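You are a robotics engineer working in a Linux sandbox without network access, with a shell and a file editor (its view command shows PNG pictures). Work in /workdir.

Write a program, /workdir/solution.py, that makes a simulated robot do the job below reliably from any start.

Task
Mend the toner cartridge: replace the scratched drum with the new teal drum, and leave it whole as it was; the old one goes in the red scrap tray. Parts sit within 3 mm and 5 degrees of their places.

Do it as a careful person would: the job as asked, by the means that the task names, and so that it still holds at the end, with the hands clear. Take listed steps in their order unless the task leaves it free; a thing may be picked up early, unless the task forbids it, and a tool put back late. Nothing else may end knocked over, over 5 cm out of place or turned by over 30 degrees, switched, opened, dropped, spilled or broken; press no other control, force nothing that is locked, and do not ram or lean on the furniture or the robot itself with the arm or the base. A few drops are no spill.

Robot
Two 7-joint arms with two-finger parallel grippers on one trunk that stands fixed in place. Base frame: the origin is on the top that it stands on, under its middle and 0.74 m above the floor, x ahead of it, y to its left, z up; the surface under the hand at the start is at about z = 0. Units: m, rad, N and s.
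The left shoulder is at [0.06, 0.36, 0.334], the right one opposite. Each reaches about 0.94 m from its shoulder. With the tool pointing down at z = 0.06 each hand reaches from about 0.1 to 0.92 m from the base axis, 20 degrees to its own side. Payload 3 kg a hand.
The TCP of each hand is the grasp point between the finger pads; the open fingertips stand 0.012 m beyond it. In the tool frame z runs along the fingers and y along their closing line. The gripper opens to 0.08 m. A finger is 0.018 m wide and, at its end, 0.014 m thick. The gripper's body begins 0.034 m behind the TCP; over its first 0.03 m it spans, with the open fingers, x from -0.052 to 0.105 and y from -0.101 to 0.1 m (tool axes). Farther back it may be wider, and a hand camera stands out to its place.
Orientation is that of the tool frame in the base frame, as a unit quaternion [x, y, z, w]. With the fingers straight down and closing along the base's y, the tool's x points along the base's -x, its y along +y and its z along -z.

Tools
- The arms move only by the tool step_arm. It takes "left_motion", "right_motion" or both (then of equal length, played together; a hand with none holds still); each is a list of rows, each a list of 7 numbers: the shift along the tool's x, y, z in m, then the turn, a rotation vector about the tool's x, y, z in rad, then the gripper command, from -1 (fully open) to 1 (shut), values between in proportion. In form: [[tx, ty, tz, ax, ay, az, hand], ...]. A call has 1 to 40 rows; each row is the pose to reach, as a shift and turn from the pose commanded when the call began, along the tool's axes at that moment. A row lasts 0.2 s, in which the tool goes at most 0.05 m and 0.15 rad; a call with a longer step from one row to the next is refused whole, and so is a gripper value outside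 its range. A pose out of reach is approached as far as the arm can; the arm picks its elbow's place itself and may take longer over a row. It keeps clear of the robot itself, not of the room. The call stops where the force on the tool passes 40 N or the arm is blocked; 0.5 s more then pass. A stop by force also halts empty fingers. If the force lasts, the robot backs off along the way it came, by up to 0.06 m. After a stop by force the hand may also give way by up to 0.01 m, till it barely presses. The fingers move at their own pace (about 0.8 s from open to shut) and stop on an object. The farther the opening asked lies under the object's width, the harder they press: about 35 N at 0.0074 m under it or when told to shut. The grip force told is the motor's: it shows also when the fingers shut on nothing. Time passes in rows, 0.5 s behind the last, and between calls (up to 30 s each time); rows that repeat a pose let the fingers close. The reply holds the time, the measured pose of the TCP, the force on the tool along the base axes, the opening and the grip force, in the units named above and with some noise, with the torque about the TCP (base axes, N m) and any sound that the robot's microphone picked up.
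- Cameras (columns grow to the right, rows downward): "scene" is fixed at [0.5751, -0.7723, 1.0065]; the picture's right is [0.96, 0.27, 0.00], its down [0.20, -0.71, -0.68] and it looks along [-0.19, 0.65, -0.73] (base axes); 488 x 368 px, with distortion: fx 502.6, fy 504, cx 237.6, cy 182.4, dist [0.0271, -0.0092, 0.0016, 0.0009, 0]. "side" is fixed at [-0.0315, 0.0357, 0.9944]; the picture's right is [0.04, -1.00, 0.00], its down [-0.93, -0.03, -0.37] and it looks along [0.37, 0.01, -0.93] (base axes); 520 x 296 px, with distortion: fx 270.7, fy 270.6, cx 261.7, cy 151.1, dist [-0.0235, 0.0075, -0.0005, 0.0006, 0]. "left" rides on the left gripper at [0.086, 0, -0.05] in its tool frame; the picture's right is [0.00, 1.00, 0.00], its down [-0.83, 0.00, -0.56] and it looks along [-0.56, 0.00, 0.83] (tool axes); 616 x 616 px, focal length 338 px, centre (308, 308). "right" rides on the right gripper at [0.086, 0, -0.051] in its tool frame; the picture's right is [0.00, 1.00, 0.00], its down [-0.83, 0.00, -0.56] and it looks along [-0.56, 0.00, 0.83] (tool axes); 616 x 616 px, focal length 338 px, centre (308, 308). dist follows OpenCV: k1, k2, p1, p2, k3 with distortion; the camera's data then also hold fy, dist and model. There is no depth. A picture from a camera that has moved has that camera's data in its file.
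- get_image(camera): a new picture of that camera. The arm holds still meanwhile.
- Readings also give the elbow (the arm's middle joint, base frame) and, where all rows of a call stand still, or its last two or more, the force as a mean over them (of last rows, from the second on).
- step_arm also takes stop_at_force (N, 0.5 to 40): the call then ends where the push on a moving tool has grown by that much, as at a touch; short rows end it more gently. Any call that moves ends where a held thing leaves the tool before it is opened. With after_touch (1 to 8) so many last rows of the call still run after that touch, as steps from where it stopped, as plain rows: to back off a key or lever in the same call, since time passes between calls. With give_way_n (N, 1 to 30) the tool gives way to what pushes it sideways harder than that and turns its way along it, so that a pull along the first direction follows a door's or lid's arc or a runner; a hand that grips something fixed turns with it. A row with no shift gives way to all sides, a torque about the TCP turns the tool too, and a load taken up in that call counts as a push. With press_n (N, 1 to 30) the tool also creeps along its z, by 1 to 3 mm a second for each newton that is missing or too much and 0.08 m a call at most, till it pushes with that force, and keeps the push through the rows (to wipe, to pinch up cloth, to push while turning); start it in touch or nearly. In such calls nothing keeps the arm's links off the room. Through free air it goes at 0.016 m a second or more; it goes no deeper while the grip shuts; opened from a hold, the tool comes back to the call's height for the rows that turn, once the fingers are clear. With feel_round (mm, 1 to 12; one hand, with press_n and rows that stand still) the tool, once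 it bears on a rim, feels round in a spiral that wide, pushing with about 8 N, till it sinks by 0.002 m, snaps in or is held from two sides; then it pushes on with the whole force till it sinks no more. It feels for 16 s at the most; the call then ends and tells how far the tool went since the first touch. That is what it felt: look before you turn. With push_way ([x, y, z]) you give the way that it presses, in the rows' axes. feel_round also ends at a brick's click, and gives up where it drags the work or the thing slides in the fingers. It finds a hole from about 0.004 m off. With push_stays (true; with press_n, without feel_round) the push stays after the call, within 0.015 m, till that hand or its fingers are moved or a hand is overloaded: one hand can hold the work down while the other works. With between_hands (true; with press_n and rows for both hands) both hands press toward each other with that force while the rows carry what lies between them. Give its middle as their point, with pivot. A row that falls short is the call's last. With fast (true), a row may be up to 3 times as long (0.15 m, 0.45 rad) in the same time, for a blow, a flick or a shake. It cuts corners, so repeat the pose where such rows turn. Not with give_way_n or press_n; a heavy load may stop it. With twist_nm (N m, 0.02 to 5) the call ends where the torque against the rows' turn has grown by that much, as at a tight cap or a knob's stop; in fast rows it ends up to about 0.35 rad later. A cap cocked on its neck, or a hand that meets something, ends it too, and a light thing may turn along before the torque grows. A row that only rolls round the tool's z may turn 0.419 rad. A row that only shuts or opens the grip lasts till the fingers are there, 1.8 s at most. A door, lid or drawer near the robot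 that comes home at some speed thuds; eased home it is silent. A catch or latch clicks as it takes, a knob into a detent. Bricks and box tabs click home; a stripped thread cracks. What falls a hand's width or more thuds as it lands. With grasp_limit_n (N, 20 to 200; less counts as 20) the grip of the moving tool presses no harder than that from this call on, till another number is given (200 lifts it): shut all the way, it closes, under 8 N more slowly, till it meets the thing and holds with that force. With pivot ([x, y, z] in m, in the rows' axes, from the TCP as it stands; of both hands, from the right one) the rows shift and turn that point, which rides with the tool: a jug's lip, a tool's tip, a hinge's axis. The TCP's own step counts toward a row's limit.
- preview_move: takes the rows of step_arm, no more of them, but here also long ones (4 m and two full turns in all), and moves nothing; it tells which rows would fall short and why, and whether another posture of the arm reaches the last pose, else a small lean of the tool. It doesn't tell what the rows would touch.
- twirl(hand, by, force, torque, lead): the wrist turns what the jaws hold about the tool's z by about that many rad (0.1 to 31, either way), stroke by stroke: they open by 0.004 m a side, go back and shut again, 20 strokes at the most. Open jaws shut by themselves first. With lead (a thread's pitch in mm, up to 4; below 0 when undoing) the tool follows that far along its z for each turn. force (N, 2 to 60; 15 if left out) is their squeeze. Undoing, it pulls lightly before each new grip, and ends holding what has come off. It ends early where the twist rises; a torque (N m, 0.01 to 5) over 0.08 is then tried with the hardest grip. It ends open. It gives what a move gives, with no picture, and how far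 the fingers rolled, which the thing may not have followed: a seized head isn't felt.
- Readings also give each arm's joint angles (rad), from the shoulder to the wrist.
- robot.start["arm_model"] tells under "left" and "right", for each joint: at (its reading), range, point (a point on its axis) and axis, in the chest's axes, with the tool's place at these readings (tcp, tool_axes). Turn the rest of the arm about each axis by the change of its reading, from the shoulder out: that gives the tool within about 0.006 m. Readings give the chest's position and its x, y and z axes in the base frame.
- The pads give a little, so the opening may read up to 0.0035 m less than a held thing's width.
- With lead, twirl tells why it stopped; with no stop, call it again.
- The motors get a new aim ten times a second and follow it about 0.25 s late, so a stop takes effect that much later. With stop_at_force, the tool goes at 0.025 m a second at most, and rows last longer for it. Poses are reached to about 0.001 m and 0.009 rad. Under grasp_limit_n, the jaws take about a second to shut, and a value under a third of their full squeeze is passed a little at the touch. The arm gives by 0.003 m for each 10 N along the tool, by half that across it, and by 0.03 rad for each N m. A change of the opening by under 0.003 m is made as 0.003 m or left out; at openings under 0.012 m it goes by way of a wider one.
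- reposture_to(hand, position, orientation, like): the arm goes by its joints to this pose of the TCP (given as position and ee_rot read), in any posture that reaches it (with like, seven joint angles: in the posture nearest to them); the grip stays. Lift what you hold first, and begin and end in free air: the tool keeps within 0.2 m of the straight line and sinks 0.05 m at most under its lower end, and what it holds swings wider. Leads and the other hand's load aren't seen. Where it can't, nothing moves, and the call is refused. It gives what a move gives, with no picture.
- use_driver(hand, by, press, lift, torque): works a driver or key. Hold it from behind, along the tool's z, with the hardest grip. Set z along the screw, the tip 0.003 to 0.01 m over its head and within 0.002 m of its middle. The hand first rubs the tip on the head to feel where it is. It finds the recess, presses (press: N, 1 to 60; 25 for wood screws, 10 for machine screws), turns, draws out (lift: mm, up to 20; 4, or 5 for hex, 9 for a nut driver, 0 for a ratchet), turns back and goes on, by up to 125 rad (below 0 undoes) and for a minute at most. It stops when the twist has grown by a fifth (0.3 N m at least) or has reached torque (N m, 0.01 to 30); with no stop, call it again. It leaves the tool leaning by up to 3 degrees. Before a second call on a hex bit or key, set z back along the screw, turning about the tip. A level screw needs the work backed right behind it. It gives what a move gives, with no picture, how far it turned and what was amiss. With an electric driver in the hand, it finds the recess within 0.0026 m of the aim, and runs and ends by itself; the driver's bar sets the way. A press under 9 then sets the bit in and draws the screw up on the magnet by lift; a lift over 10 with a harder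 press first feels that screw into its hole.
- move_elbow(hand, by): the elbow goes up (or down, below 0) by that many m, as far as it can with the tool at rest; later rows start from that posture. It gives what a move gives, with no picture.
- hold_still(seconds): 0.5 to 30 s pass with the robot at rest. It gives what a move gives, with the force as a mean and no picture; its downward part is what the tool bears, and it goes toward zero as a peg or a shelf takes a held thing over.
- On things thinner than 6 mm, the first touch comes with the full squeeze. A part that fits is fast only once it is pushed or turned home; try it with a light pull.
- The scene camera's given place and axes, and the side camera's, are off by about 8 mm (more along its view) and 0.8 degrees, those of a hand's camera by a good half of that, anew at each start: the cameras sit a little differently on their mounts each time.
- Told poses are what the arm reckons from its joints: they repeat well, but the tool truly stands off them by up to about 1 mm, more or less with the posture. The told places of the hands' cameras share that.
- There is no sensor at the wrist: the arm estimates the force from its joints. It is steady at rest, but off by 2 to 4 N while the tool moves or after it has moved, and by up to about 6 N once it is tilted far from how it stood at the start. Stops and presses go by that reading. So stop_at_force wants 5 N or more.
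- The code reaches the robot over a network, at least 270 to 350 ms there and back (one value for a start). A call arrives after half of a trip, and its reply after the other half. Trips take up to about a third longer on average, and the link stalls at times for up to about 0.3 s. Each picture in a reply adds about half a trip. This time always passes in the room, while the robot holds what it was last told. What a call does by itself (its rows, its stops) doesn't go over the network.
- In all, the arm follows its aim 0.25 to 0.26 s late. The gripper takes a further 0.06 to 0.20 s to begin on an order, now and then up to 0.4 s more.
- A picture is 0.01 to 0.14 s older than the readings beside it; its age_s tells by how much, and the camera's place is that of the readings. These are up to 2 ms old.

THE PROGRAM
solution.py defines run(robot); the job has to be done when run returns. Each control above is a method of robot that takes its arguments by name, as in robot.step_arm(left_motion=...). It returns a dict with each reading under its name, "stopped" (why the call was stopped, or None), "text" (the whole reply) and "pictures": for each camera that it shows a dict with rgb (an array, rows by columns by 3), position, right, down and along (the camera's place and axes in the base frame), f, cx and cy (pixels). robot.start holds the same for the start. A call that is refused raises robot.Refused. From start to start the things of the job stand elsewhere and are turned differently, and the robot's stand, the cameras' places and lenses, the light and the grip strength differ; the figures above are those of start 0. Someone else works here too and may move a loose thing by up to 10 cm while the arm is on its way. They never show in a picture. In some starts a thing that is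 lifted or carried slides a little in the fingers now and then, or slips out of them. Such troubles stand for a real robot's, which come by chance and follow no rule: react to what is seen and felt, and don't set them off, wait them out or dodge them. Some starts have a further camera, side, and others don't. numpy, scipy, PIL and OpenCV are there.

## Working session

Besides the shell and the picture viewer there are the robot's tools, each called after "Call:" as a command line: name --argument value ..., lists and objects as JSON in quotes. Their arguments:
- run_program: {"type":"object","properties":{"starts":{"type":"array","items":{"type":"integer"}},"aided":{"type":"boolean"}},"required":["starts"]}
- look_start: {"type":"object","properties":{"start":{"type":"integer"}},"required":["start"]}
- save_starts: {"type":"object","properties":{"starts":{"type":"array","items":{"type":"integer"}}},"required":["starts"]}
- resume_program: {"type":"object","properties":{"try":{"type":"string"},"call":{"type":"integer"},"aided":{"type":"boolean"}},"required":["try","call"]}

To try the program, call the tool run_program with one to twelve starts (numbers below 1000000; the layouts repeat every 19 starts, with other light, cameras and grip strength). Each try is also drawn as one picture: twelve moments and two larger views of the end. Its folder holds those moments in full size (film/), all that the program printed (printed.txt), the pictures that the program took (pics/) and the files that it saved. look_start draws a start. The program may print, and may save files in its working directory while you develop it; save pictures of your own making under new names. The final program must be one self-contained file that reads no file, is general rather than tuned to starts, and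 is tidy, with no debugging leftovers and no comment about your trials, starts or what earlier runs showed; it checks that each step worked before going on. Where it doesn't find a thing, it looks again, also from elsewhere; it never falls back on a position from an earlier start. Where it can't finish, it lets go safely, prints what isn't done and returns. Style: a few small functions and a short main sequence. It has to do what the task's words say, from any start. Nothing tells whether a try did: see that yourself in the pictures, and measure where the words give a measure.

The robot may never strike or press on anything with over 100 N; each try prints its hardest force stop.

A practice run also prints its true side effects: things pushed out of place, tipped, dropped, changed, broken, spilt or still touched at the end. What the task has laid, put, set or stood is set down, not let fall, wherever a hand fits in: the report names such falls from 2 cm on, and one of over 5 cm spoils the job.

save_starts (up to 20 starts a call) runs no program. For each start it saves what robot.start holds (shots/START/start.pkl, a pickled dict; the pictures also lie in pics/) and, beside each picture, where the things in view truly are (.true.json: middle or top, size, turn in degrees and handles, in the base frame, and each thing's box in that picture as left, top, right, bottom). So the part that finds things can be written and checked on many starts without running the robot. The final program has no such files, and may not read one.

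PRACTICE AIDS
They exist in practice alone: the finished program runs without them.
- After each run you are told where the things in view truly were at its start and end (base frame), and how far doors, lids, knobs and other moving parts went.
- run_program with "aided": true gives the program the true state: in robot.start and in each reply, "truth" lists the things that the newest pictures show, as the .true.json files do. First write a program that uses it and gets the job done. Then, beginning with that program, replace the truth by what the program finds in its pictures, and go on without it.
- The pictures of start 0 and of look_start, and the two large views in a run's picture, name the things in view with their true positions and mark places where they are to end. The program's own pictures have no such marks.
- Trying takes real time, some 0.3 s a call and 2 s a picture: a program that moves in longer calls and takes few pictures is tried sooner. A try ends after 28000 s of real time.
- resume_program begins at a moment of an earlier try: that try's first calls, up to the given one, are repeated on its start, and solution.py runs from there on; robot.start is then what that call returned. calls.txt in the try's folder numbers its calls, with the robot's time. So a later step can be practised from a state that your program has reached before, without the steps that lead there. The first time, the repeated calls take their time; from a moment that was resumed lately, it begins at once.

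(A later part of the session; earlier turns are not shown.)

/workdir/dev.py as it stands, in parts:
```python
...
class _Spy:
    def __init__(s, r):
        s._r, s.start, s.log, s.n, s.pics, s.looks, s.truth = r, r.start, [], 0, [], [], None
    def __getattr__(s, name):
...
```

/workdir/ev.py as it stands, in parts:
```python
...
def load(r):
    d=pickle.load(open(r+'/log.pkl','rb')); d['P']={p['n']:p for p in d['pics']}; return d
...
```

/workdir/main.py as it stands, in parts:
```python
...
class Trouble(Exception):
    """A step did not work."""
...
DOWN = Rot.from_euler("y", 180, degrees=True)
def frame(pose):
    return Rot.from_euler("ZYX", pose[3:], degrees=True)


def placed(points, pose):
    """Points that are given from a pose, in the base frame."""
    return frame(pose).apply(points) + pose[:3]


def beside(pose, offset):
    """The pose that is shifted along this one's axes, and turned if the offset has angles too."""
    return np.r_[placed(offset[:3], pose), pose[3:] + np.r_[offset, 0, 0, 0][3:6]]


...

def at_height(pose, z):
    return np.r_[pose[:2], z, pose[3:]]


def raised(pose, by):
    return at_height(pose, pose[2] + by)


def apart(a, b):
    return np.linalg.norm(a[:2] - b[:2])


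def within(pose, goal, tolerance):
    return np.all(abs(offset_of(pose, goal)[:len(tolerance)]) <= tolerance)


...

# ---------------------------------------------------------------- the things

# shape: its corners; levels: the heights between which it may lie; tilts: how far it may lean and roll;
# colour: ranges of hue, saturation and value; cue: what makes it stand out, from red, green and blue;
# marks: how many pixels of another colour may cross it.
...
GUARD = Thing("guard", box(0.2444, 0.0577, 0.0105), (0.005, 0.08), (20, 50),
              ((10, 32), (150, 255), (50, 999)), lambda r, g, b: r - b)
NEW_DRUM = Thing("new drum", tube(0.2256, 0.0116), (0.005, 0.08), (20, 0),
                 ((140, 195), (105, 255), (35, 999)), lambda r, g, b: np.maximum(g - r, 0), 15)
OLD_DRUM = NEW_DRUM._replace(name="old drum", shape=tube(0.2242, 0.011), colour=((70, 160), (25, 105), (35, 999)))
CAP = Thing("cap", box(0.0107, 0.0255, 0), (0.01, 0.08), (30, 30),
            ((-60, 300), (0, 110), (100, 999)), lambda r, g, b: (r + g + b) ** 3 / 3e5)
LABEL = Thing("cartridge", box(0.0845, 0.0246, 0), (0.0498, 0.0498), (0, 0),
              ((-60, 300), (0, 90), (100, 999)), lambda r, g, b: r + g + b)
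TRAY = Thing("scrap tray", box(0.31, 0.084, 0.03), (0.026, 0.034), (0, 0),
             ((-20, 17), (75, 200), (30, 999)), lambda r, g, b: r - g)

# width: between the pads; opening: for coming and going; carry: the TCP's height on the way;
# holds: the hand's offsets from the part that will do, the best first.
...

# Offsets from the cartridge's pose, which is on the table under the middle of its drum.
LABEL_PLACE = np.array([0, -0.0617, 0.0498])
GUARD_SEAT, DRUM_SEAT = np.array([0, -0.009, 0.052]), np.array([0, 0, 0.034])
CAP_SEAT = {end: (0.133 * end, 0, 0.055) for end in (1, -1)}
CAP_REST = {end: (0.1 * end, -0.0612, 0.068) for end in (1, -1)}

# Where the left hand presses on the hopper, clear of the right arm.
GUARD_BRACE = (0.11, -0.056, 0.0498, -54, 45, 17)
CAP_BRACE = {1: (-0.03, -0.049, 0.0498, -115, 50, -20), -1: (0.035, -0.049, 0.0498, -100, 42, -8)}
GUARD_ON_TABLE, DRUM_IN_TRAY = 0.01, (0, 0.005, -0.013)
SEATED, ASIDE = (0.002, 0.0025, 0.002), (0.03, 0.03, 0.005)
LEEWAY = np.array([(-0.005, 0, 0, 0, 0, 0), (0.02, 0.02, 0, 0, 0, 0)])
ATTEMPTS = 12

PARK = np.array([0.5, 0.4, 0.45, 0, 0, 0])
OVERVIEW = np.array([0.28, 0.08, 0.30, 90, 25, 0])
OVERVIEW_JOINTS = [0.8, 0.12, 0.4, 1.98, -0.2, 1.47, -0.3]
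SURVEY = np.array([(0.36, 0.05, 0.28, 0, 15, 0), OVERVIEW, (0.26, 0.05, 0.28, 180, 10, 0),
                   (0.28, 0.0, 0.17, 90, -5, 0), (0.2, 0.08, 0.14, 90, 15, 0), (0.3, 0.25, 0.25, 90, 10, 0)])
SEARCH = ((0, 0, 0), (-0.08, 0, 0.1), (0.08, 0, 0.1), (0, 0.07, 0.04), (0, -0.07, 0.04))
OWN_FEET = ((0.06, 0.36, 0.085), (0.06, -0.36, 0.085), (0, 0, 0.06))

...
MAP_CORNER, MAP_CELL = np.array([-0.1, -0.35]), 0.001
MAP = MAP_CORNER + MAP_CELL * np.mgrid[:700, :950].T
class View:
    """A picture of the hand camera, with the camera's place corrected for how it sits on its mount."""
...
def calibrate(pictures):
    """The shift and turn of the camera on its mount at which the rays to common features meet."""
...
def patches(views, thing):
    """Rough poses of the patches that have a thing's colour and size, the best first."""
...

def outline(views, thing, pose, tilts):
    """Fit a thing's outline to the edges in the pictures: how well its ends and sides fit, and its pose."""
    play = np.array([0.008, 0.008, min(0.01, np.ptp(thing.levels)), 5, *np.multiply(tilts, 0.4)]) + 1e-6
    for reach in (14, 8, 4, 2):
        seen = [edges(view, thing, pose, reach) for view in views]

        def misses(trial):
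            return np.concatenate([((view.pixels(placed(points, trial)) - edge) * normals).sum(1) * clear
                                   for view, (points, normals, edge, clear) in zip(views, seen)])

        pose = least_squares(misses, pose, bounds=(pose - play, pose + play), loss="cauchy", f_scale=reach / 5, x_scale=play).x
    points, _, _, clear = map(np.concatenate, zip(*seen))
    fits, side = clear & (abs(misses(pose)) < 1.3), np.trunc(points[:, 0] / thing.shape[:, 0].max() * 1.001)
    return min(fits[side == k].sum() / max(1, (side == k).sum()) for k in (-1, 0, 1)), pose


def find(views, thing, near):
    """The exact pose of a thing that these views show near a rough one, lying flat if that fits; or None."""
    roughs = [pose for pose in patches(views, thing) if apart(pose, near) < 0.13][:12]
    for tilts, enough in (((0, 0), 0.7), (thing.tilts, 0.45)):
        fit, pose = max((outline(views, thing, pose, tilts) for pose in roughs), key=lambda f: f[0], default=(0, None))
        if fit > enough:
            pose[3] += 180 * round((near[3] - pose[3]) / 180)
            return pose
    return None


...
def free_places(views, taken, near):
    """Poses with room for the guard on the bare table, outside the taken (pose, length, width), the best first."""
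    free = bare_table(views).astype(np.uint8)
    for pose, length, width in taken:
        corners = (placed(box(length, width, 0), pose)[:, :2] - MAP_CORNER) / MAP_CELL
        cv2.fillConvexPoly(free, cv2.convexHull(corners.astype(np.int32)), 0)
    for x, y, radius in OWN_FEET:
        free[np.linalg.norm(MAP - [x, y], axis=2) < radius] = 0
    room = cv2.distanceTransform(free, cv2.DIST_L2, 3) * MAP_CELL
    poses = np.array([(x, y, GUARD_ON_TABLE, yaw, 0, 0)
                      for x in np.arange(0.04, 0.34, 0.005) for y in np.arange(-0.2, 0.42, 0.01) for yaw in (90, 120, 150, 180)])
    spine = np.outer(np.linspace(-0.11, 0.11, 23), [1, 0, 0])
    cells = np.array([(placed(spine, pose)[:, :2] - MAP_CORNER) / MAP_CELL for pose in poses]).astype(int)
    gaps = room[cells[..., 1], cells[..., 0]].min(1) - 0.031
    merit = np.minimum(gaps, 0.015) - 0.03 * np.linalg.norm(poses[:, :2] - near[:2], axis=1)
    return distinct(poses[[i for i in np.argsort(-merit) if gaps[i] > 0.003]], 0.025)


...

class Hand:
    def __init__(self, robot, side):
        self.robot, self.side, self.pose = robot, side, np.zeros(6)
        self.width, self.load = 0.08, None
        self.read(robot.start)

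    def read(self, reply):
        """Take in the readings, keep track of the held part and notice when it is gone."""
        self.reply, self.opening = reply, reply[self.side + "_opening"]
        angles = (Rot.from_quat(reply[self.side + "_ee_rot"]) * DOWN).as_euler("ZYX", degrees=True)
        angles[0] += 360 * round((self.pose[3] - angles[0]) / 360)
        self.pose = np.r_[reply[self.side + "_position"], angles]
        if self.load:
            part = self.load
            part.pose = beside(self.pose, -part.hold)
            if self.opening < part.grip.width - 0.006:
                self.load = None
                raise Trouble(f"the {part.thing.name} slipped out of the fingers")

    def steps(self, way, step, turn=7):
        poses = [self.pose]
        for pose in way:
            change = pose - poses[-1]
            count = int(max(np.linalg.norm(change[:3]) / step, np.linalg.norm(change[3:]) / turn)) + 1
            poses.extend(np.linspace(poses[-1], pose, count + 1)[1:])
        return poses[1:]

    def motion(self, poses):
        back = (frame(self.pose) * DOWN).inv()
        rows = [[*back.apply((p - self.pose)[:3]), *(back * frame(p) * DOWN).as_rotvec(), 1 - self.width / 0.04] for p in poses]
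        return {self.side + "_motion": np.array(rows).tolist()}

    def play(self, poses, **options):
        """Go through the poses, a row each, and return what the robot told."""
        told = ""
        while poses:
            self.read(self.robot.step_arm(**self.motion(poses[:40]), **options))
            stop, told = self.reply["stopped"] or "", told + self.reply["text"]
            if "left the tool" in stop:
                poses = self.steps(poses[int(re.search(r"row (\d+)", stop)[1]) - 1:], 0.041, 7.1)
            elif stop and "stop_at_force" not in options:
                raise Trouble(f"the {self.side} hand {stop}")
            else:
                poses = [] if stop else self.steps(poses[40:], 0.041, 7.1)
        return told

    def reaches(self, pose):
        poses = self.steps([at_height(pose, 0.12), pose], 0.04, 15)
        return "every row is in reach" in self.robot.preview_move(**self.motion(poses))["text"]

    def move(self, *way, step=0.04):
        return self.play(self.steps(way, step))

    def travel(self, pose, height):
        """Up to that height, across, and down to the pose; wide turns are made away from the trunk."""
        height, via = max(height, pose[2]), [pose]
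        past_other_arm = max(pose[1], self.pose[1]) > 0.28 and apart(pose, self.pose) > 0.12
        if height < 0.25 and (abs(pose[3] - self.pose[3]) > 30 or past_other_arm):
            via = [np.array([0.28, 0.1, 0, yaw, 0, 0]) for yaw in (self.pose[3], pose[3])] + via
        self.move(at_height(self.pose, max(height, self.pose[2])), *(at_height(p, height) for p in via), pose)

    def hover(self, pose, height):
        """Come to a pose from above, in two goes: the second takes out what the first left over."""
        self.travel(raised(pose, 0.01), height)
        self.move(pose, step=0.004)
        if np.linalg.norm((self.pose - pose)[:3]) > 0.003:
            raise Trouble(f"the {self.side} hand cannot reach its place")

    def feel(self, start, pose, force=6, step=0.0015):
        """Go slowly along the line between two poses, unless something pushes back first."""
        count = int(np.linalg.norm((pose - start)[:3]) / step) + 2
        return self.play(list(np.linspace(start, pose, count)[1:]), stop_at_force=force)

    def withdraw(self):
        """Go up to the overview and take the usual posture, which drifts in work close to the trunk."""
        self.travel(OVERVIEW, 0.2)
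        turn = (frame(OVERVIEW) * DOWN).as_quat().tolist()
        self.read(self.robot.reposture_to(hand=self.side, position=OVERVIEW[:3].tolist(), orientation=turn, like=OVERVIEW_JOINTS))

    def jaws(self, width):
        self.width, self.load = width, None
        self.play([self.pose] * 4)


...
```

View /workdir/view/m.png

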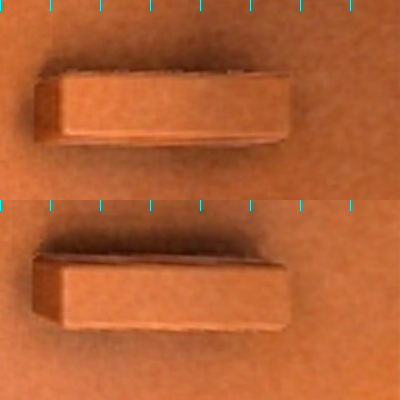

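```bash
cd /workdir && python3 - <<'EOF'
s=open('main.py').read()
def rep(a,b,n=1):
    global s
    assert s.count(a)==n,(a,s.count(a))
    s=s.replace(a,b)
def between(a,b,new):
    global s
    i=s.index(a); j=s.index(b,i) if b else len(s)
    s=s[:i]+new+s[j:]
between('def beside(pose, offset):','def at_height','''def pose_of(place, turn, rough_yaw):
    angles = turn.as_euler("ZYX", degrees=True)
    angles[0] += 360 * round((rough_yaw - angles[0]) / 360)
    return np.r_[place, angles]


def beside(pose, offset):
    """The pose that is shifted along this one's axes, and turned if the offset has angles too."""
    offset = np.r_[offset, 0, 0, 0][:6]
    return pose_of(placed(offset[:3], pose), frame(pose) * frame(offset), pose[3] + offset[3])


def offset_of(pose, origin):
    back = frame(origin).inv()
    return pose_of(back.apply(pose[:3] - origin[:3]), back * frame(pose), pose[3] - origin[3])


''')
rep('''

# ---------------------------------------------------------------- the things
''','''

def spine(thing, pose):
    """Points on the map along the middle of a long thing."""
    return placed(np.outer(np.linspace(-0.45, 0.45, 23), [np.ptp(thing.shape[:, 0]), 0, 0]), pose)[:, :2]


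def hand_shape(opening):
    """Points on the undersides of the fingers, the gripper's body and its camera."""
    fingers = itertools.product((-0.009, 0, 0.009), np.outer((-1, 1), opening / 2 + np.array([0, 0.007, 0.014])).flat, [-0.012])
    body = itertools.product(np.linspace(-0.03, 0.05, 9), np.linspace(-0.1, 0.1, 21), [0.034])
    camera = itertools.product(np.linspace(-0.105, -0.035, 8), np.linspace(-0.02, 0.02, 5), [0.034])
    return np.array([*fingers, *body, *camera])


def intrusion(points, blocks):
    """How deep these points reach under the tops of the blocks, each given as (top, length, width)."""
    depths = [-points[:, 2].min()]
    for top, length, width in blocks:
        x, y, z = frame(top).inv().apply(points - top[:3]).T
        depths.append(np.max(-z[(abs(x) < length / 2) & (abs(y) < width / 2)], initial=0))
    return max(depths)


# ---------------------------------------------------------------- the things
''')
rep('(0.0498, 0.0498), (0, 0)','(0.046, 0.054), (0, 0)')
between('# width: between the pads;','# Offsets from the cartridge','''# offset: the hand's from the part; width: between the pads; opening: for coming and going;
# spin: how far the hand is rolled round a drum to take it. The holds are listed best first.
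Hold = namedtuple("Hold", "offset width opening spin", defaults=[0])
GUARD_HOLDS = ([Hold((0, 0, 0.015, 0, lean, 0), 0.0133, 0.035) for lean in (0, -10, 10, -20, 20)]
               + [Hold((x, 0, 0.005, 0, lean, 0), 0.0577, 0.068) for x in (0.05, -0.05, 0.09, -0.09) for lean in (0, -10, 10)]
               + [Hold((0, 0, 0.016, yaw, lean, 0), 0.048, 0.06) for lean in (0, -15, 15) for yaw in (90, -90)])
DRUM_HOLDS = [Hold((x, 0, 0.0065), 0.0225, 0.031, spin)
              for spin in (0, -20, 20, -30, 30) for x in (0, 0.025, -0.025, 0.05, -0.05, 0.07, -0.07, 0.09, -0.09)]
CAP_HOLDS = {end: [Hold((0.003 * end, 0, 0.001, 0, lean, 0), 0.0251, 0.032) for lean in leans]
             for end, leans in ((1, (0, -6, -12, 6, 12)), (-1, (6, 12, 0, -6, -12)))}

''')
rep('''SEATED, ASIDE = (0.002, 0.0025, 0.002), (0.03, 0.03, 0.005)''','''SEATED, ASIDE = (0.003, 0.003, 0.003), (0.03, 0.03, 0.005)''')
rep('''LEEWAY = np.array([(-0.005, 0, 0, 0, 0, 0), (0.02, 0.02, 0, 0, 0, 0)])
''','''LEEWAY = np.array([(-0.005, 0, 0, 0, 0, 0), (0.01, 0.015, 0, 0, 0, 0)])
''')
rep('''OWN_FEET = ((0.06, 0.36, 0.085), (0.06, -0.36, 0.085), (0, 0, 0.06))''','''OWN_FEET = ((0.06, 0.36, 0.105), (0.06, -0.36, 0.105), (0, 0, 0.06))''')
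rep('''    for x, y, radius in OWN_FEET:
        free[np.linalg.norm(MAP - [x, y], axis=2) < radius] = 0
''','''    for x, y, radius in OWN_FEET:
        free[np.linalg.norm(MAP.clip(max=[1, 0.36]) - [x, y], axis=2) < radius] = 0
''')
rep('''    spine = np.outer(np.linspace(-0.11, 0.11, 23), [1, 0, 0])
    cells = np.array([(placed(spine, pose)[:, :2] - MAP_CORNER) / MAP_CELL for pose in poses]).astype(int)
''','''    cells = np.array([(spine(GUARD, pose) - MAP_CORNER) / MAP_CELL for pose in poses]).astype(int)
''')
rep('''for y in np.arange(-0.2, 0.42, 0.01) for yaw in (90, 120, 150, 180)])''','''for y in np.arange(-0.2, 0.43, 0.01) for yaw in range(75, 181, 15)])''')
rep('''    merit = np.minimum(gaps, 0.015) - 0.03 * np.linalg.norm(poses[:, :2] - near[:2], axis=1)
''','''    merit = np.minimum(gaps, 0.012) - 0.05 * np.linalg.norm(poses[:, :2] - near[:2], axis=1) - abs(poses[:, 3] - 90) / 1e4
''')
rep('''    return min(fits[side == k].sum() / max(1, (side == k).sum()) for k in (-1, 0, 1)), pose
''','''    near_end, sides, far_end = (fits[side == k].sum() / max(1, (side == k).sum()) for k in (-1, 0, 1))
    return min(sides, ends(near_end, far_end)), pose
''')
rep('def outline(views, thing, pose, tilts):','def outline(views, thing, pose, tilts, ends=min):')
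rep('''    """The exact pose of a thing that these views show near a rough one, lying flat if that fits; or None."""''',
'''    """The exact pose of a thing near a rough one: flat if that fits, else tilted, else with one end hidden; or None."""''')
rep('''    for tilts, enough in (((0, 0), 0.7), (thing.tilts, 0.45)):
        fit, pose = max((outline(views, thing, pose, tilts) for pose in roughs), key=lambda f: f[0], default=(0, None))
''','''    long = np.ptp(thing.shape[:, 0]) > 0.2
    for tilts, ends, enough in (((0, 0), min, 0.7), (thing.tilts, min, 0.45), (thing.tilts, max if long else min, 0.55)):
        fit, pose = max((outline(views, thing, pose, tilts, ends) for pose in roughs), key=lambda f: f[0], default=(0, None))
''')
between('class Hand:',None,'''class Hand:
    def __init__(self, robot, side):
        self.robot, self.side, self.pose = robot, side, np.zeros(6)
        self.width, self.load = 0.08, None
        self.read(robot.start)

    def read(self, reply):
        """Take in the readings, keep track of the held part and notice when it is gone."""
        self.reply, self.opening = reply, reply[self.side + "_opening"]
        self.pose = pose_of(reply[self.side + "_position"], Rot.from_quat(reply[self.side + "_ee_rot"]) * DOWN, self.pose[3])
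        if self.load:
            part = self.load
            part.pose = beside(self.pose, offset_of(np.zeros(6), part.hold.offset))
            if self.opening < part.hold.width - 0.006:
                self.load = None
                raise Trouble(f"the {part.thing.name} slipped out of the fingers")

    def steps(self, way, step=0.041, turn=7.1):
        poses = [self.pose]
        for pose in way:
            change = pose - poses[-1]
            count = int(max(np.linalg.norm(change[:3]) / step, np.linalg.norm(change[3:]) / turn)) + 1
            poses.extend(np.linspace(poses[-1], pose, count + 1)[1:])
        return poses[1:]

    def motion(self, poses):
        back = (frame(self.pose) * DOWN).inv()
        rows = [[*back.apply((p - self.pose)[:3]), *(back * frame(p) * DOWN).as_rotvec(), 1 - self.width / 0.04] for p in poses]
        return {self.side + "_motion": np.array(rows).tolist()}

    def play(self, poses, **options):
        """Go through the poses, a row each, and return what the robot told."""
        told = ""
        while poses:
            self.read(self.robot.step_arm(**self.motion(poses[:40]), **options))
            stop, told = self.reply["stopped"] or "", told + self.reply["text"]
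            if "left the tool" in stop:
                poses = self.steps(poses[int(re.search(r"row (\\d+)", stop)[1]) - 1:])
            elif stop and "stop_at_force" not in options:
                raise Trouble(f"the {self.side} hand {stop}")
            else:
                poses = [] if stop or "out of reach" in told else self.steps(poses[40:])
        return told

    def reaches(self, *way):
        poses = self.steps(way, 0.04, 15)
        return "every row is in reach" in self.robot.preview_move(**self.motion(poses[-40:]))["text"]

    def move(self, *way, step=0.04):
        return self.play(self.steps(way, step, 7))

    def travel(self, pose, height):
        """Up to that height, across, and on to the pose; wide turns and far trips go by way of the open middle."""
        via = [pose]
        past_other_arm = max(pose[1], self.pose[1]) > 0.28 and apart(pose, self.pose) > 0.12
        if height < 0.25 and (abs(pose[3] - self.pose[3]) > 30 or past_other_arm):
            via = [np.array([0.28, 0.1, 0, yaw, 0, 0]) for yaw in (self.pose[3], pose[3])] + via
        self.move(at_height(self.pose, max(height, self.pose[2])), *(at_height(p, max(height, pose[2])) for p in via), pose)

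    def hover(self, pose, height):
        """Come to a pose from above, in two goes: the second takes out what the first left over."""
        self.travel(raised(pose, 0.01), height)
        if apart(self.pose, pose) < 0.02:
            self.move(pose, step=0.004)
        if np.linalg.norm((self.pose - pose)[:3]) > 0.003:
            raise Trouble(f"the {self.side} hand cannot reach its place")

    def feel(self, start, pose, force=6, step=0.0015):
        """Go slowly along the line between two poses, unless something pushes back first."""
        count = int(np.linalg.norm((pose - start)[:3]) / step) + 2
        return self.play(list(np.linspace(start, pose, count)[1:]), stop_at_force=force)

    def jaws(self, width):
        self.width, self.load = width, None
        self.play([self.pose] * 4)

    def release(self, opening):
        self.jaws(opening)
        self.move(beside(self.pose, (0, 0, 0.04)), step=0.015)

    def withdraw(self):
        """Go up to the overview and take the usual posture, which drifts in work close to the trunk."""
        self.travel(OVERVIEW, 0.13)
        turn = (frame(OVERVIEW) * DOWN).as_quat().tolist()
        self.read(self.robot.reposture_to(hand=self.side, position=OVERVIEW[:3].tolist(), orientation=turn, like=OVERVIEW_JOINTS))


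# ---------------------------------------------------------------- the job

@dataclass(eq=False)
class Part:
    thing: Thing
    holds: list
    carry: float
    seat: tuple
    rest: callable
    brace: tuple = None
    fast: bool = True
    pose: np.ndarray = None
    hold: Hold = None
    misses: int = 0


class Job:
    def __init__(self, robot):
        self.robot, self.left, self.right = robot, Hand(robot, "left"), Hand(robot, "right")
        self.guard = Part(GUARD, GUARD_HOLDS, 0.1, GUARD_SEAT, lambda: self.free_place, GUARD_BRACE)
        self.old = Part(OLD_DRUM, DRUM_HOLDS, 0.1, DRUM_SEAT, lambda: beside(self.tray, DRUM_IN_TRAY))
        self.new = Part(NEW_DRUM, DRUM_HOLDS, 0.1, DRUM_SEAT, lambda: self.spare, fast=False)
        self.caps = [Part(CAP, CAP_HOLDS[end], 0.085, CAP_SEAT[end], lambda end=end: beside(self.body, CAP_REST[end]),
                          CAP_BRACE[end]) for end in (-1, 1)]
        self.parts, self.shift = [self.guard, *self.caps, self.old, self.new], 0

    def picture(self, pose, height):
        self.right.travel(pose, height)
        return self.robot.get_image(camera="right")["pictures"]["right"]

    def survey(self):
        for hand in (self.left, self.right):
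            hand.move(at_height(hand.pose, 0.4))
        self.left.width = 0
        self.left.move(PARK)
        pictures = [self.picture(pose, self.right.pose[2]) for pose in SURVEY]
        self.mount = calibrate(pictures)
        self.gain = 120 / np.median([p["rgb"] for p in pictures], axis=(0, 1, 2))
        self.views = [View(p, self.mount, self.gain) for p in pictures]
        self.body, self.tray = beside(self.glimpse(GUARD), -GUARD_SEAT), self.glimpse(TRAY)
        self.mount[2] += self.locate(LABEL, beside(self.body, LABEL_PLACE))[2] - LABEL_PLACE[2]
        self.new.pose = self.spare = self.locate(NEW_DRUM, self.glimpse(NEW_DRUM))

    def glimpse(self, thing):
        for pose in patches(self.views, thing):
            return pose
        raise Trouble(f"the {thing.name} is not to be seen")

    def look(self, thing, near, search=(0, 0, 0)):
        """Two views of a place, from side by side above it."""
        self.right.width = 0.08
        ahead = 0.075 - 0.35 * np.ptp(thing.shape[:, 0])
        middle = beside(np.r_[near[:2], 0.175, near[3], 0, 0], np.add(search, (ahead, 0, 0)))
        middle[0] = np.clip(middle[0], 0.19 if middle[1] < 0.27 else 0.29, 0.42)
        return [View(self.picture(beside(middle, (0, y, 0, 0, 10, 0)), 0.13), self.mount, self.gain) for y in (0.03, -0.03)]

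    def locate(self, thing, near):
        """The exact pose of a thing, seen from right above it; if it is gone, it is searched for."""
        for search in SEARCH:
            pose = find(self.look(thing, near, search), thing, near)
            if pose is not None and (any(search) or apart(pose, near) > 0.03):
                pose = find(self.look(thing, pose), thing, pose)
            if pose is not None:
                return pose
        raise Trouble(f"the {thing.name} is not to be found")

    def find_cartridge(self):
        self.body = at_height(beside(self.locate(LABEL, beside(self.body, LABEL_PLACE)), -LABEL_PLACE), 0)
        for part in self.parts:
            if part.fast:
                part.pose = beside(self.body, part.seat)
        return self.body

    def obstacles(self, but):
        """The blocks that the hand has to keep clear of while it handles a part."""
        blocks = [(beside(self.body, HOPPER[0]), *HOPPER[1:])]
        blocks += [(beside(self.tray, (0, y, 0)), 0.31, 0.008) for y in (-0.041, 0.041)]
        return blocks + [(beside(part.pose, (0, 0, top)), length, width)
                         for part in self.parts if part is not but for top, length, width in BULK[part.thing.name]]

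    def holds(self, part, start, goal):
        """The holds that are in reach and clear of other things at both poses; those that graze one come last."""
        blocks, choice = self.obstacles(part), []
        for hold in part.holds:
            ends = beside(beside(start, (0, 0, 0, 0, 0, hold.spin)), hold.offset), beside(goal, hold.offset)
            taking, leaving = (intrusion(placed(hand_shape(hold.opening), pose), blocks) for pose in ends)
            if taking < 0.012 and leaving < 0.003:
                choice.append((round(max(taking, leaving) / 0.002), hold, ends))
        for _, hold, ends in sorted(choice, key=lambda option: option[0]):
            if all(self.right.reaches(at_height(pose, 0.12), pose, pose + LEEWAY[0] * 0.6) for pose in ends):
                yield hold

    def grasp(self, part, goal):
        """Take hold of a part, if it can be brought to the goal; after a miss the next hold is tried."""
        hand, holds = self.right, itertools.cycle(self.holds(part, part.pose, goal))
        hold = next(itertools.islice(holds, part.misses, None), None)
        if hold is None:
            return False
        pose, hand.width = beside(beside(part.pose, (0, 0, 0, 0, 0, hold.spin)), hold.offset), hold.opening
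        above = beside(pose, (0, 0, 0.022))
        hand.hover(above, 0.11)
        hand.feel(above, pose, 12, 0.003)
        if hand.pose[2] < pose[2] + 0.005:
            hand.jaws(0)
        if abs(hand.opening - hold.width) > 0.003:
            part.misses += 1
            hand.release(hold.opening)
            raise Trouble(f"the fingers missed the {part.thing.name}")
        error = offset_of(hand.pose, pose) * [1, 0, 1, 0, 1, 0]
        part.hold, part.misses = hold._replace(offset=beside(np.r_[hold.offset, 0, 0, 0][:6], error)), 0
        return True

    def way_to_brace(self, part):
        """The left hand's way to above a spot on the hopper that it can reach beside the right hand."""
        for shift in (0, -0.008, -0.016):
            over = raised(beside(beside(beside(self.body, (0, shift, 0)), part.brace), (0, 0, 0.012)), 0.024)
            back = beside(over, (0, 0, 0.13))
            if self.left.reaches(at_height(back, 0.32), back, over, raised(over, -0.02)):
                return [at_height(back, 0.32), back, over]
        part.misses += 1
        raise Trouble("the left hand cannot reach the cartridge")

    def pull_off(self, part):
        """Pull the held part out of its seat while the left hand holds the cartridge down."""
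        left, right, way = self.left, self.right, self.way_to_brace(part)
        try:
            left.move(*way)
            left.feel(way[-1], raised(way[-1], -0.026))
            down = (frame(left.pose) * DOWN).inv().apply([0, 0, -1]).tolist()
            left.play([left.pose] * 8, press_n=25, push_stays=True, push_way=down)
            told = right.feel(right.pose, raised(right.pose, 0.014), 35, 0.002)
            if right.reply["stopped"] and "pop" not in told:
                raise Trouble(f"the {part.thing.name} does not come off")
            right.load, part.fast = part, False
        finally:
            left.move(*way[::-1], PARK)
        right.read(left.reply)

    def lift(self, part):
        """Lift a loose part; a long one is first drawn out from under the bulge of an arm's foot."""
        hand, part.fast = self.right, False
        hand.load = part
        for x, y, radius in OWN_FEET[:2]:
            away = min(spine(part.thing, part.pose) - [x, y], key=np.linalg.norm)
            lack = radius + 0.03 - np.linalg.norm(away)
            if lack > 0.005 and part.thing is not CAP:
                hand.move(hand.pose + np.r_[lack * away / np.linalg.norm(away), 0.002, 0, 0, 0], step=0.008)
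        hand.move(raised(hand.pose, 0.025), step=0.005)

    def set_down(self, part, goal, force=6):
        """Lower the held part until it bears: what was told, and how far above its goal it stopped."""
        hand, pose = self.right, beside(goal, part.hold.offset)
        hand.hover(raised(pose, 0.018), part.carry)
        told = hand.feel(raised(pose, 0.018), raised(pose, -0.0004 * force - 0.004), force)
        if not hand.reply["stopped"]:
            raise Trouble(f"nothing bears the {part.thing.name}")
        return told, hand.pose[2] - pose[2]

    def push_home(self, part, seat):
        for x in (0, 0.002, -0.002):
            told, proud = self.set_down(part, beside(seat, (x, 0, 0)), 30 if part.brace else 6)
            part.fast = "snap" in told
            if part.fast or (not part.brace and proud < 0.004):
                return
        raise Trouble(f"the {part.thing.name} does not go into its seat")

    def free_hand(self):
        """Put what the right hand carries at its rest, or let go of what it holds that is not loose."""
        hand = self.right
        if hand.load:
            self.set_down(hand.load, hand.load.rest())
        if hand.width == 0 and hand.opening > 0.005:
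            hand.release(min(hand.opening + 0.008, 0.08))

    def bring(self, part, to_seat):
        """Look where a part is: if it is not yet in its seat, or at its rest, move it there."""
        if part is self.old:
            self.tray = self.locate(TRAY, self.tray)
        seat = beside(self.find_cartridge(), part.seat)
        goal = seat if to_seat else part.rest()
        if not part.fast:
            part.pose = self.locate(part.thing, part.pose)
        if within(part.pose, goal, SEATED if to_seat else ASIDE) and not (to_seat and part.brace and not part.fast):
            return True
        if not self.grasp(part, goal):
            goal = part.rest()
            if not to_seat or not self.grasp(part, goal):
                raise Trouble(f"the {part.thing.name} is out of reach")
        (self.pull_off if part.brace and within(part.pose, seat, (0.004, 0.004, 0.003)) else self.lift)(part)
        (self.push_home if goal is seat else self.set_down)(part, goal)
        self.right.release(part.hold.opening)
        return part.fast

    def slide(self, goal):
        """Look where the cartridge is: if it is not yet at the goal, slide it there by its guard."""
        if apart(self.find_cartridge(), goal) < 0.005:
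            return True
        seat = beside(goal, GUARD_SEAT)
        if not self.grasp(self.guard, seat):
            raise Trouble("the guard is out of reach")
        self.right.move(beside(seat, self.guard.hold.offset), step=0.004)
        self.right.release(self.guard.hold.opening)
        self.body = goal
        return False

    def insist(self, step, *arguments):
        """Repeat a step until it finds its work done."""
        for _ in range(ATTEMPTS):
            try:
                self.free_hand()
                self.right.withdraw()
                if step(*arguments):
                    return
            except (Trouble, self.robot.Refused) as trouble:
                print("Trying again:", trouble)
        raise Trouble("a step keeps failing")

    def make_room(self):
        """Slide the cartridge so that the far cap is well in reach, and choose a place for the guard."""
        body = self.find_cartridge()
        for self.shift in (0, -0.025, -0.045, -0.06):
            beyond = beside(body, np.add(CAP_SEAT[1], (self.shift + 0.013, 0, 0)))
            if self.right.reaches(at_height(beyond, 0.12), beyond):
                break
        if self.shift:
            self.insist(self.slide, beside(body, (self.shift, 0, 0)))
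        taken = [(beside(self.body, (0, -0.028, 0)), 0.29, 0.11), (self.tray, 0.315, 0.09), (self.spare, 0.27, 0.06)]
        for self.free_place in free_places(self.views, taken, self.body):
            if all(any(self.holds(self.guard, self.free_place + shift, self.guard.pose)) for shift in LEEWAY):
                return
        raise Trouble("there is no free place for the guard")

    def slide_back(self):
        if self.shift:
            self.insist(self.slide, beside(self.find_cartridge(), (-self.shift, 0, 0)))

    def finish(self):
        self.right.travel(OVERVIEW, 0.13)


def run(robot):
    job = Job(robot)
    try:
        job.survey()
        job.make_room()
        for part in (job.guard, *job.caps, job.old):
            job.insist(job.bring, part, False)
        for part in (job.new, *job.caps[::-1], job.guard):
            job.insist(job.bring, part, True)
        job.slide_back()
        job.finish()
    except Trouble as trouble:
        print("Not done:", trouble)
''')
rep('''# Where the left hand presses''','''# The blocks that stand in the hand's way: the place of the top (of a part: its height), the length and the width.
HOPPER = (0, -0.059, 0.0498), 0.282, 0.042
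BULK = {"guard": [(0, 0.245, 0.058), (0.0185, 0.048, 0.014)], "cap": [(0, 0.012, 0.027)],
        "old drum": [(0.0115, 0.25, 0.023)], "new drum": [(0.0115, 0.25, 0.023)]}

# Where the left hand presses''')
open('main.py','w').write(s)
d=open('dev.py').read()
d=d.replace("s._r, s.start, s.log,","s.Refused = r.Refused\n        s._r, s.start, s.log,")
open('dev.py','w').write(d)
EOF
cat > tg.py <<'EOF'
exec(open('main.py').read())
np.set_printoptions(precision=3,suppress=True)
class Rb:
    start={f'{s}_{k}':v for s in('left','right') for k,v in (('position',[.3,0,.3]),('ee_rot',[0,1,0,0]),('opening',.08))}
j=Job(Rb()); j.right.reaches=lambda *a:True
j.body=np.array([.198,.04,0,90,0,0.]); j.tray=np.array([.438,.04,.03,90,0,0.]); j.new.pose=j.spare=np.array([.323,.057,.026,90,0,0.]); j.free_place=np.array([.105,.11,.01,90,0,0.])
for p in j.parts[:4]: p.pose=beside(j.body,p.seat)
def show(p,g,t): 
    H=list(j.holds(p,p.pose,g)); print(t,len(H),[(tuple(h.offset),h.spin) for h in H[:3]])
for p in j.parts[:4]: show(p,p.rest(),p.thing.name+' off'); p.pose=p.rest()
keep=j.new.pose
for y in (-.025,.0,.1,.116):
    j.new.pose=np.array([.325,y,.026,90,0,0.]); show(j.new,beside(j.body,DRUM_SEAT),f'new {y}')
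j.new.pose=np.array([.2215,.037,.045,90,0,0.]); show(j.new,beside(j.body,DRUM_SEAT),'new in cavity')
j.new.pose=np.array([.293,.037,.014,90,0,0.]); show(j.new,beside(j.body,DRUM_SEAT),'new behind')
for p in (j.new,*j.caps[::-1],j.guard): show(p,beside(j.body,p.seat),p.thing.name+' on'); q=p.pose; p.pose=beside(j.body,p.seat)
j.guard.pose=np.array([.105,.0,.011,90,0,0]); show(j.guard,j.free_place,'fetch')
EOF
python3 tg.py
```

```text
guard off 14 [((0, 0, 0.015, 0, 0, 0), 0), ((0, 0, 0.015, 0, -10, 0), 0), ((0, 0, 0.015, 0, 10, 0), 0)]
cap off 5 [((-0.003, 0, 0.001, 0, 6, 0), 0), ((-0.003, 0, 0.001, 0, 12, 0), 0), ((-0.003, 0, 0.001, 0, 0, 0), 0)]
cap off 5 [((0.003, 0, 0.001, 0, 0, 0), 0), ((0.003, 0, 0.001, 0, -6, 0), 0), ((0.003, 0, 0.001, 0, -12, 0), 0)]
old drum off 35 [((0, 0, 0.0065), 0), ((0.025, 0, 0.0065), 0), ((-0.025, 0, 0.0065), 0)]
new -0.025 22 [((0.025, 0, 0.0065), 0), ((0.05, 0, 0.0065), 0), ((0.07, 0, 0.0065), 0)]
new 0.0 22 [((0, 0, 0.0065), 0), ((0.025, 0, 0.0065), 0), ((0.05, 0, 0.0065), 0)]
new 0.1 23 [((-0.025, 0, 0.0065), 0), ((-0.05, 0, 0.0065), 0), ((-0.07, 0, 0.0065), 0)]
new 0.116 24 [((-0.05, 0, 0.0065), 0), ((0.07, 0, 0.0065), 0), ((-0.07, 0, 0.0065), 0)]
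new in cavity 21 [((0, 0, 0.0065), -30), ((0.025, 0, 0.0065), -30), ((-0.025, 0, 0.0065), -30)]
new behind 0 []
new drum on 0 []
cap on 5 [((0.003, 0, 0.001, 0, 0, 0), 0), ((0.003, 0, 0.001, 0, -6, 0), 0), ((0.003, 0, 0.001, 0, -12, 0), 0)]
cap on 5 [((-0.003, 0, 0.001, 0, 6, 0), 0), ((-0.003, 0, 0.001, 0, 12, 0), 0), ((-0.003, 0, 0.001, 0, 0, 0), 0)]
guard on 10 [((0, 0, 0.015, 0, 0, 0), 0), ((0, 0, 0.015, 0, -10, 0), 0), ((0, 0, 0.015, 0, 10, 0), 0)]
fetch 14 [((0, 0, 0.015, 0, 0, 0), 0), ((0, 0, 0.015, 0, -10, 0), 0), ((0, 0, 0.015, 0, 10, 0), 0)]
```

```bash
cd /workdir && cat main.py dev.py > solution.py && OMP_NUM_THREADS=1 python3 ev.py 033 2>&1 | cut -c1-170
```

```text
('cap', 68) n 32 mean [-0.1 -0.1 -0.8 -0.1] sd [0.4 0.5 0.7 0.3 0.  0. ] fit min/med 1.00 1.00 t0.6
      033_start18 123 [-0.2 -0.5 -2.  -0.4 -0.  -0. ] 1.00 0
      033_start6 119 [-0.1 -0.1 -2.1  0.3 -0.  -0. ] 1.00 0
('cartridge', 48) n 36 mean [ 0.1 -0.4 -0.6 -0. ] sd [0.4 0.5 0.6 0.2 0.  0. ] fit min/med 0.00 1.00 t0.3
      033_start12 267 None 0.00 0
('guard', 8) n 15 mean [0.3 0.2 0.8 0.2] sd [0.7 0.6 0.5 0.2 0.1 0.7] fit min/med 0.50 0.87 t0.2
('new drum', 12) n 1 mean [ 1.   0.2 -0.4  0.3] sd [0. 0. 0. 0. 0. 0.] fit min/med 0.95 0.95 t0.1
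('new drum', 24) n 11 mean [ 0.  -0.1 -0.3  0.1] sd [0.4 0.4 0.5 0.2 0.  0. ] fit min/med 0.91 1.00 t0.1
('new drum', 32) n 10 mean [ 0.1 -0.1 -0.5 -0. ] sd [0.5 0.4 0.5 0.2 0.1 0. ] fit min/med 0.55 0.98 t0.4
('new drum', 44) n 2 mean [ 0.1 -0.2  0.3 -0. ] sd [0.2 0.1 0.2 0.  0.1 0. ] fit min/med 0.93 0.94 t0.1
('new drum', 48) n 1 mean [0.  0.4 0.2 0.1] sd [0. 0. 0. 0. 0. 0.] fit min/med 1.00 1.00 t0.1
('old drum', 16) n 10 mean [-0.2  0.2  0.3  0.1] sd [0.5 0.4 0.6 0.2 0.  0. ] fit min/med 0.74 0.81 t0.2
('scrap tray', 32) n 10 mean [ 0.1 -0.1 -1.6  0. ] sd [0.4 0.4 0.4 0.1 0.  0. ] fit min/med 0.75 0.78 t0.1
      033_start1 160 [-0.   0.3 -2.4  0.  -0.  -0. ] 0.85 0
      033_start18 129 [ 0.1 -0.5 -2.3  0.1  0.  -0. ] 0.76 0
```

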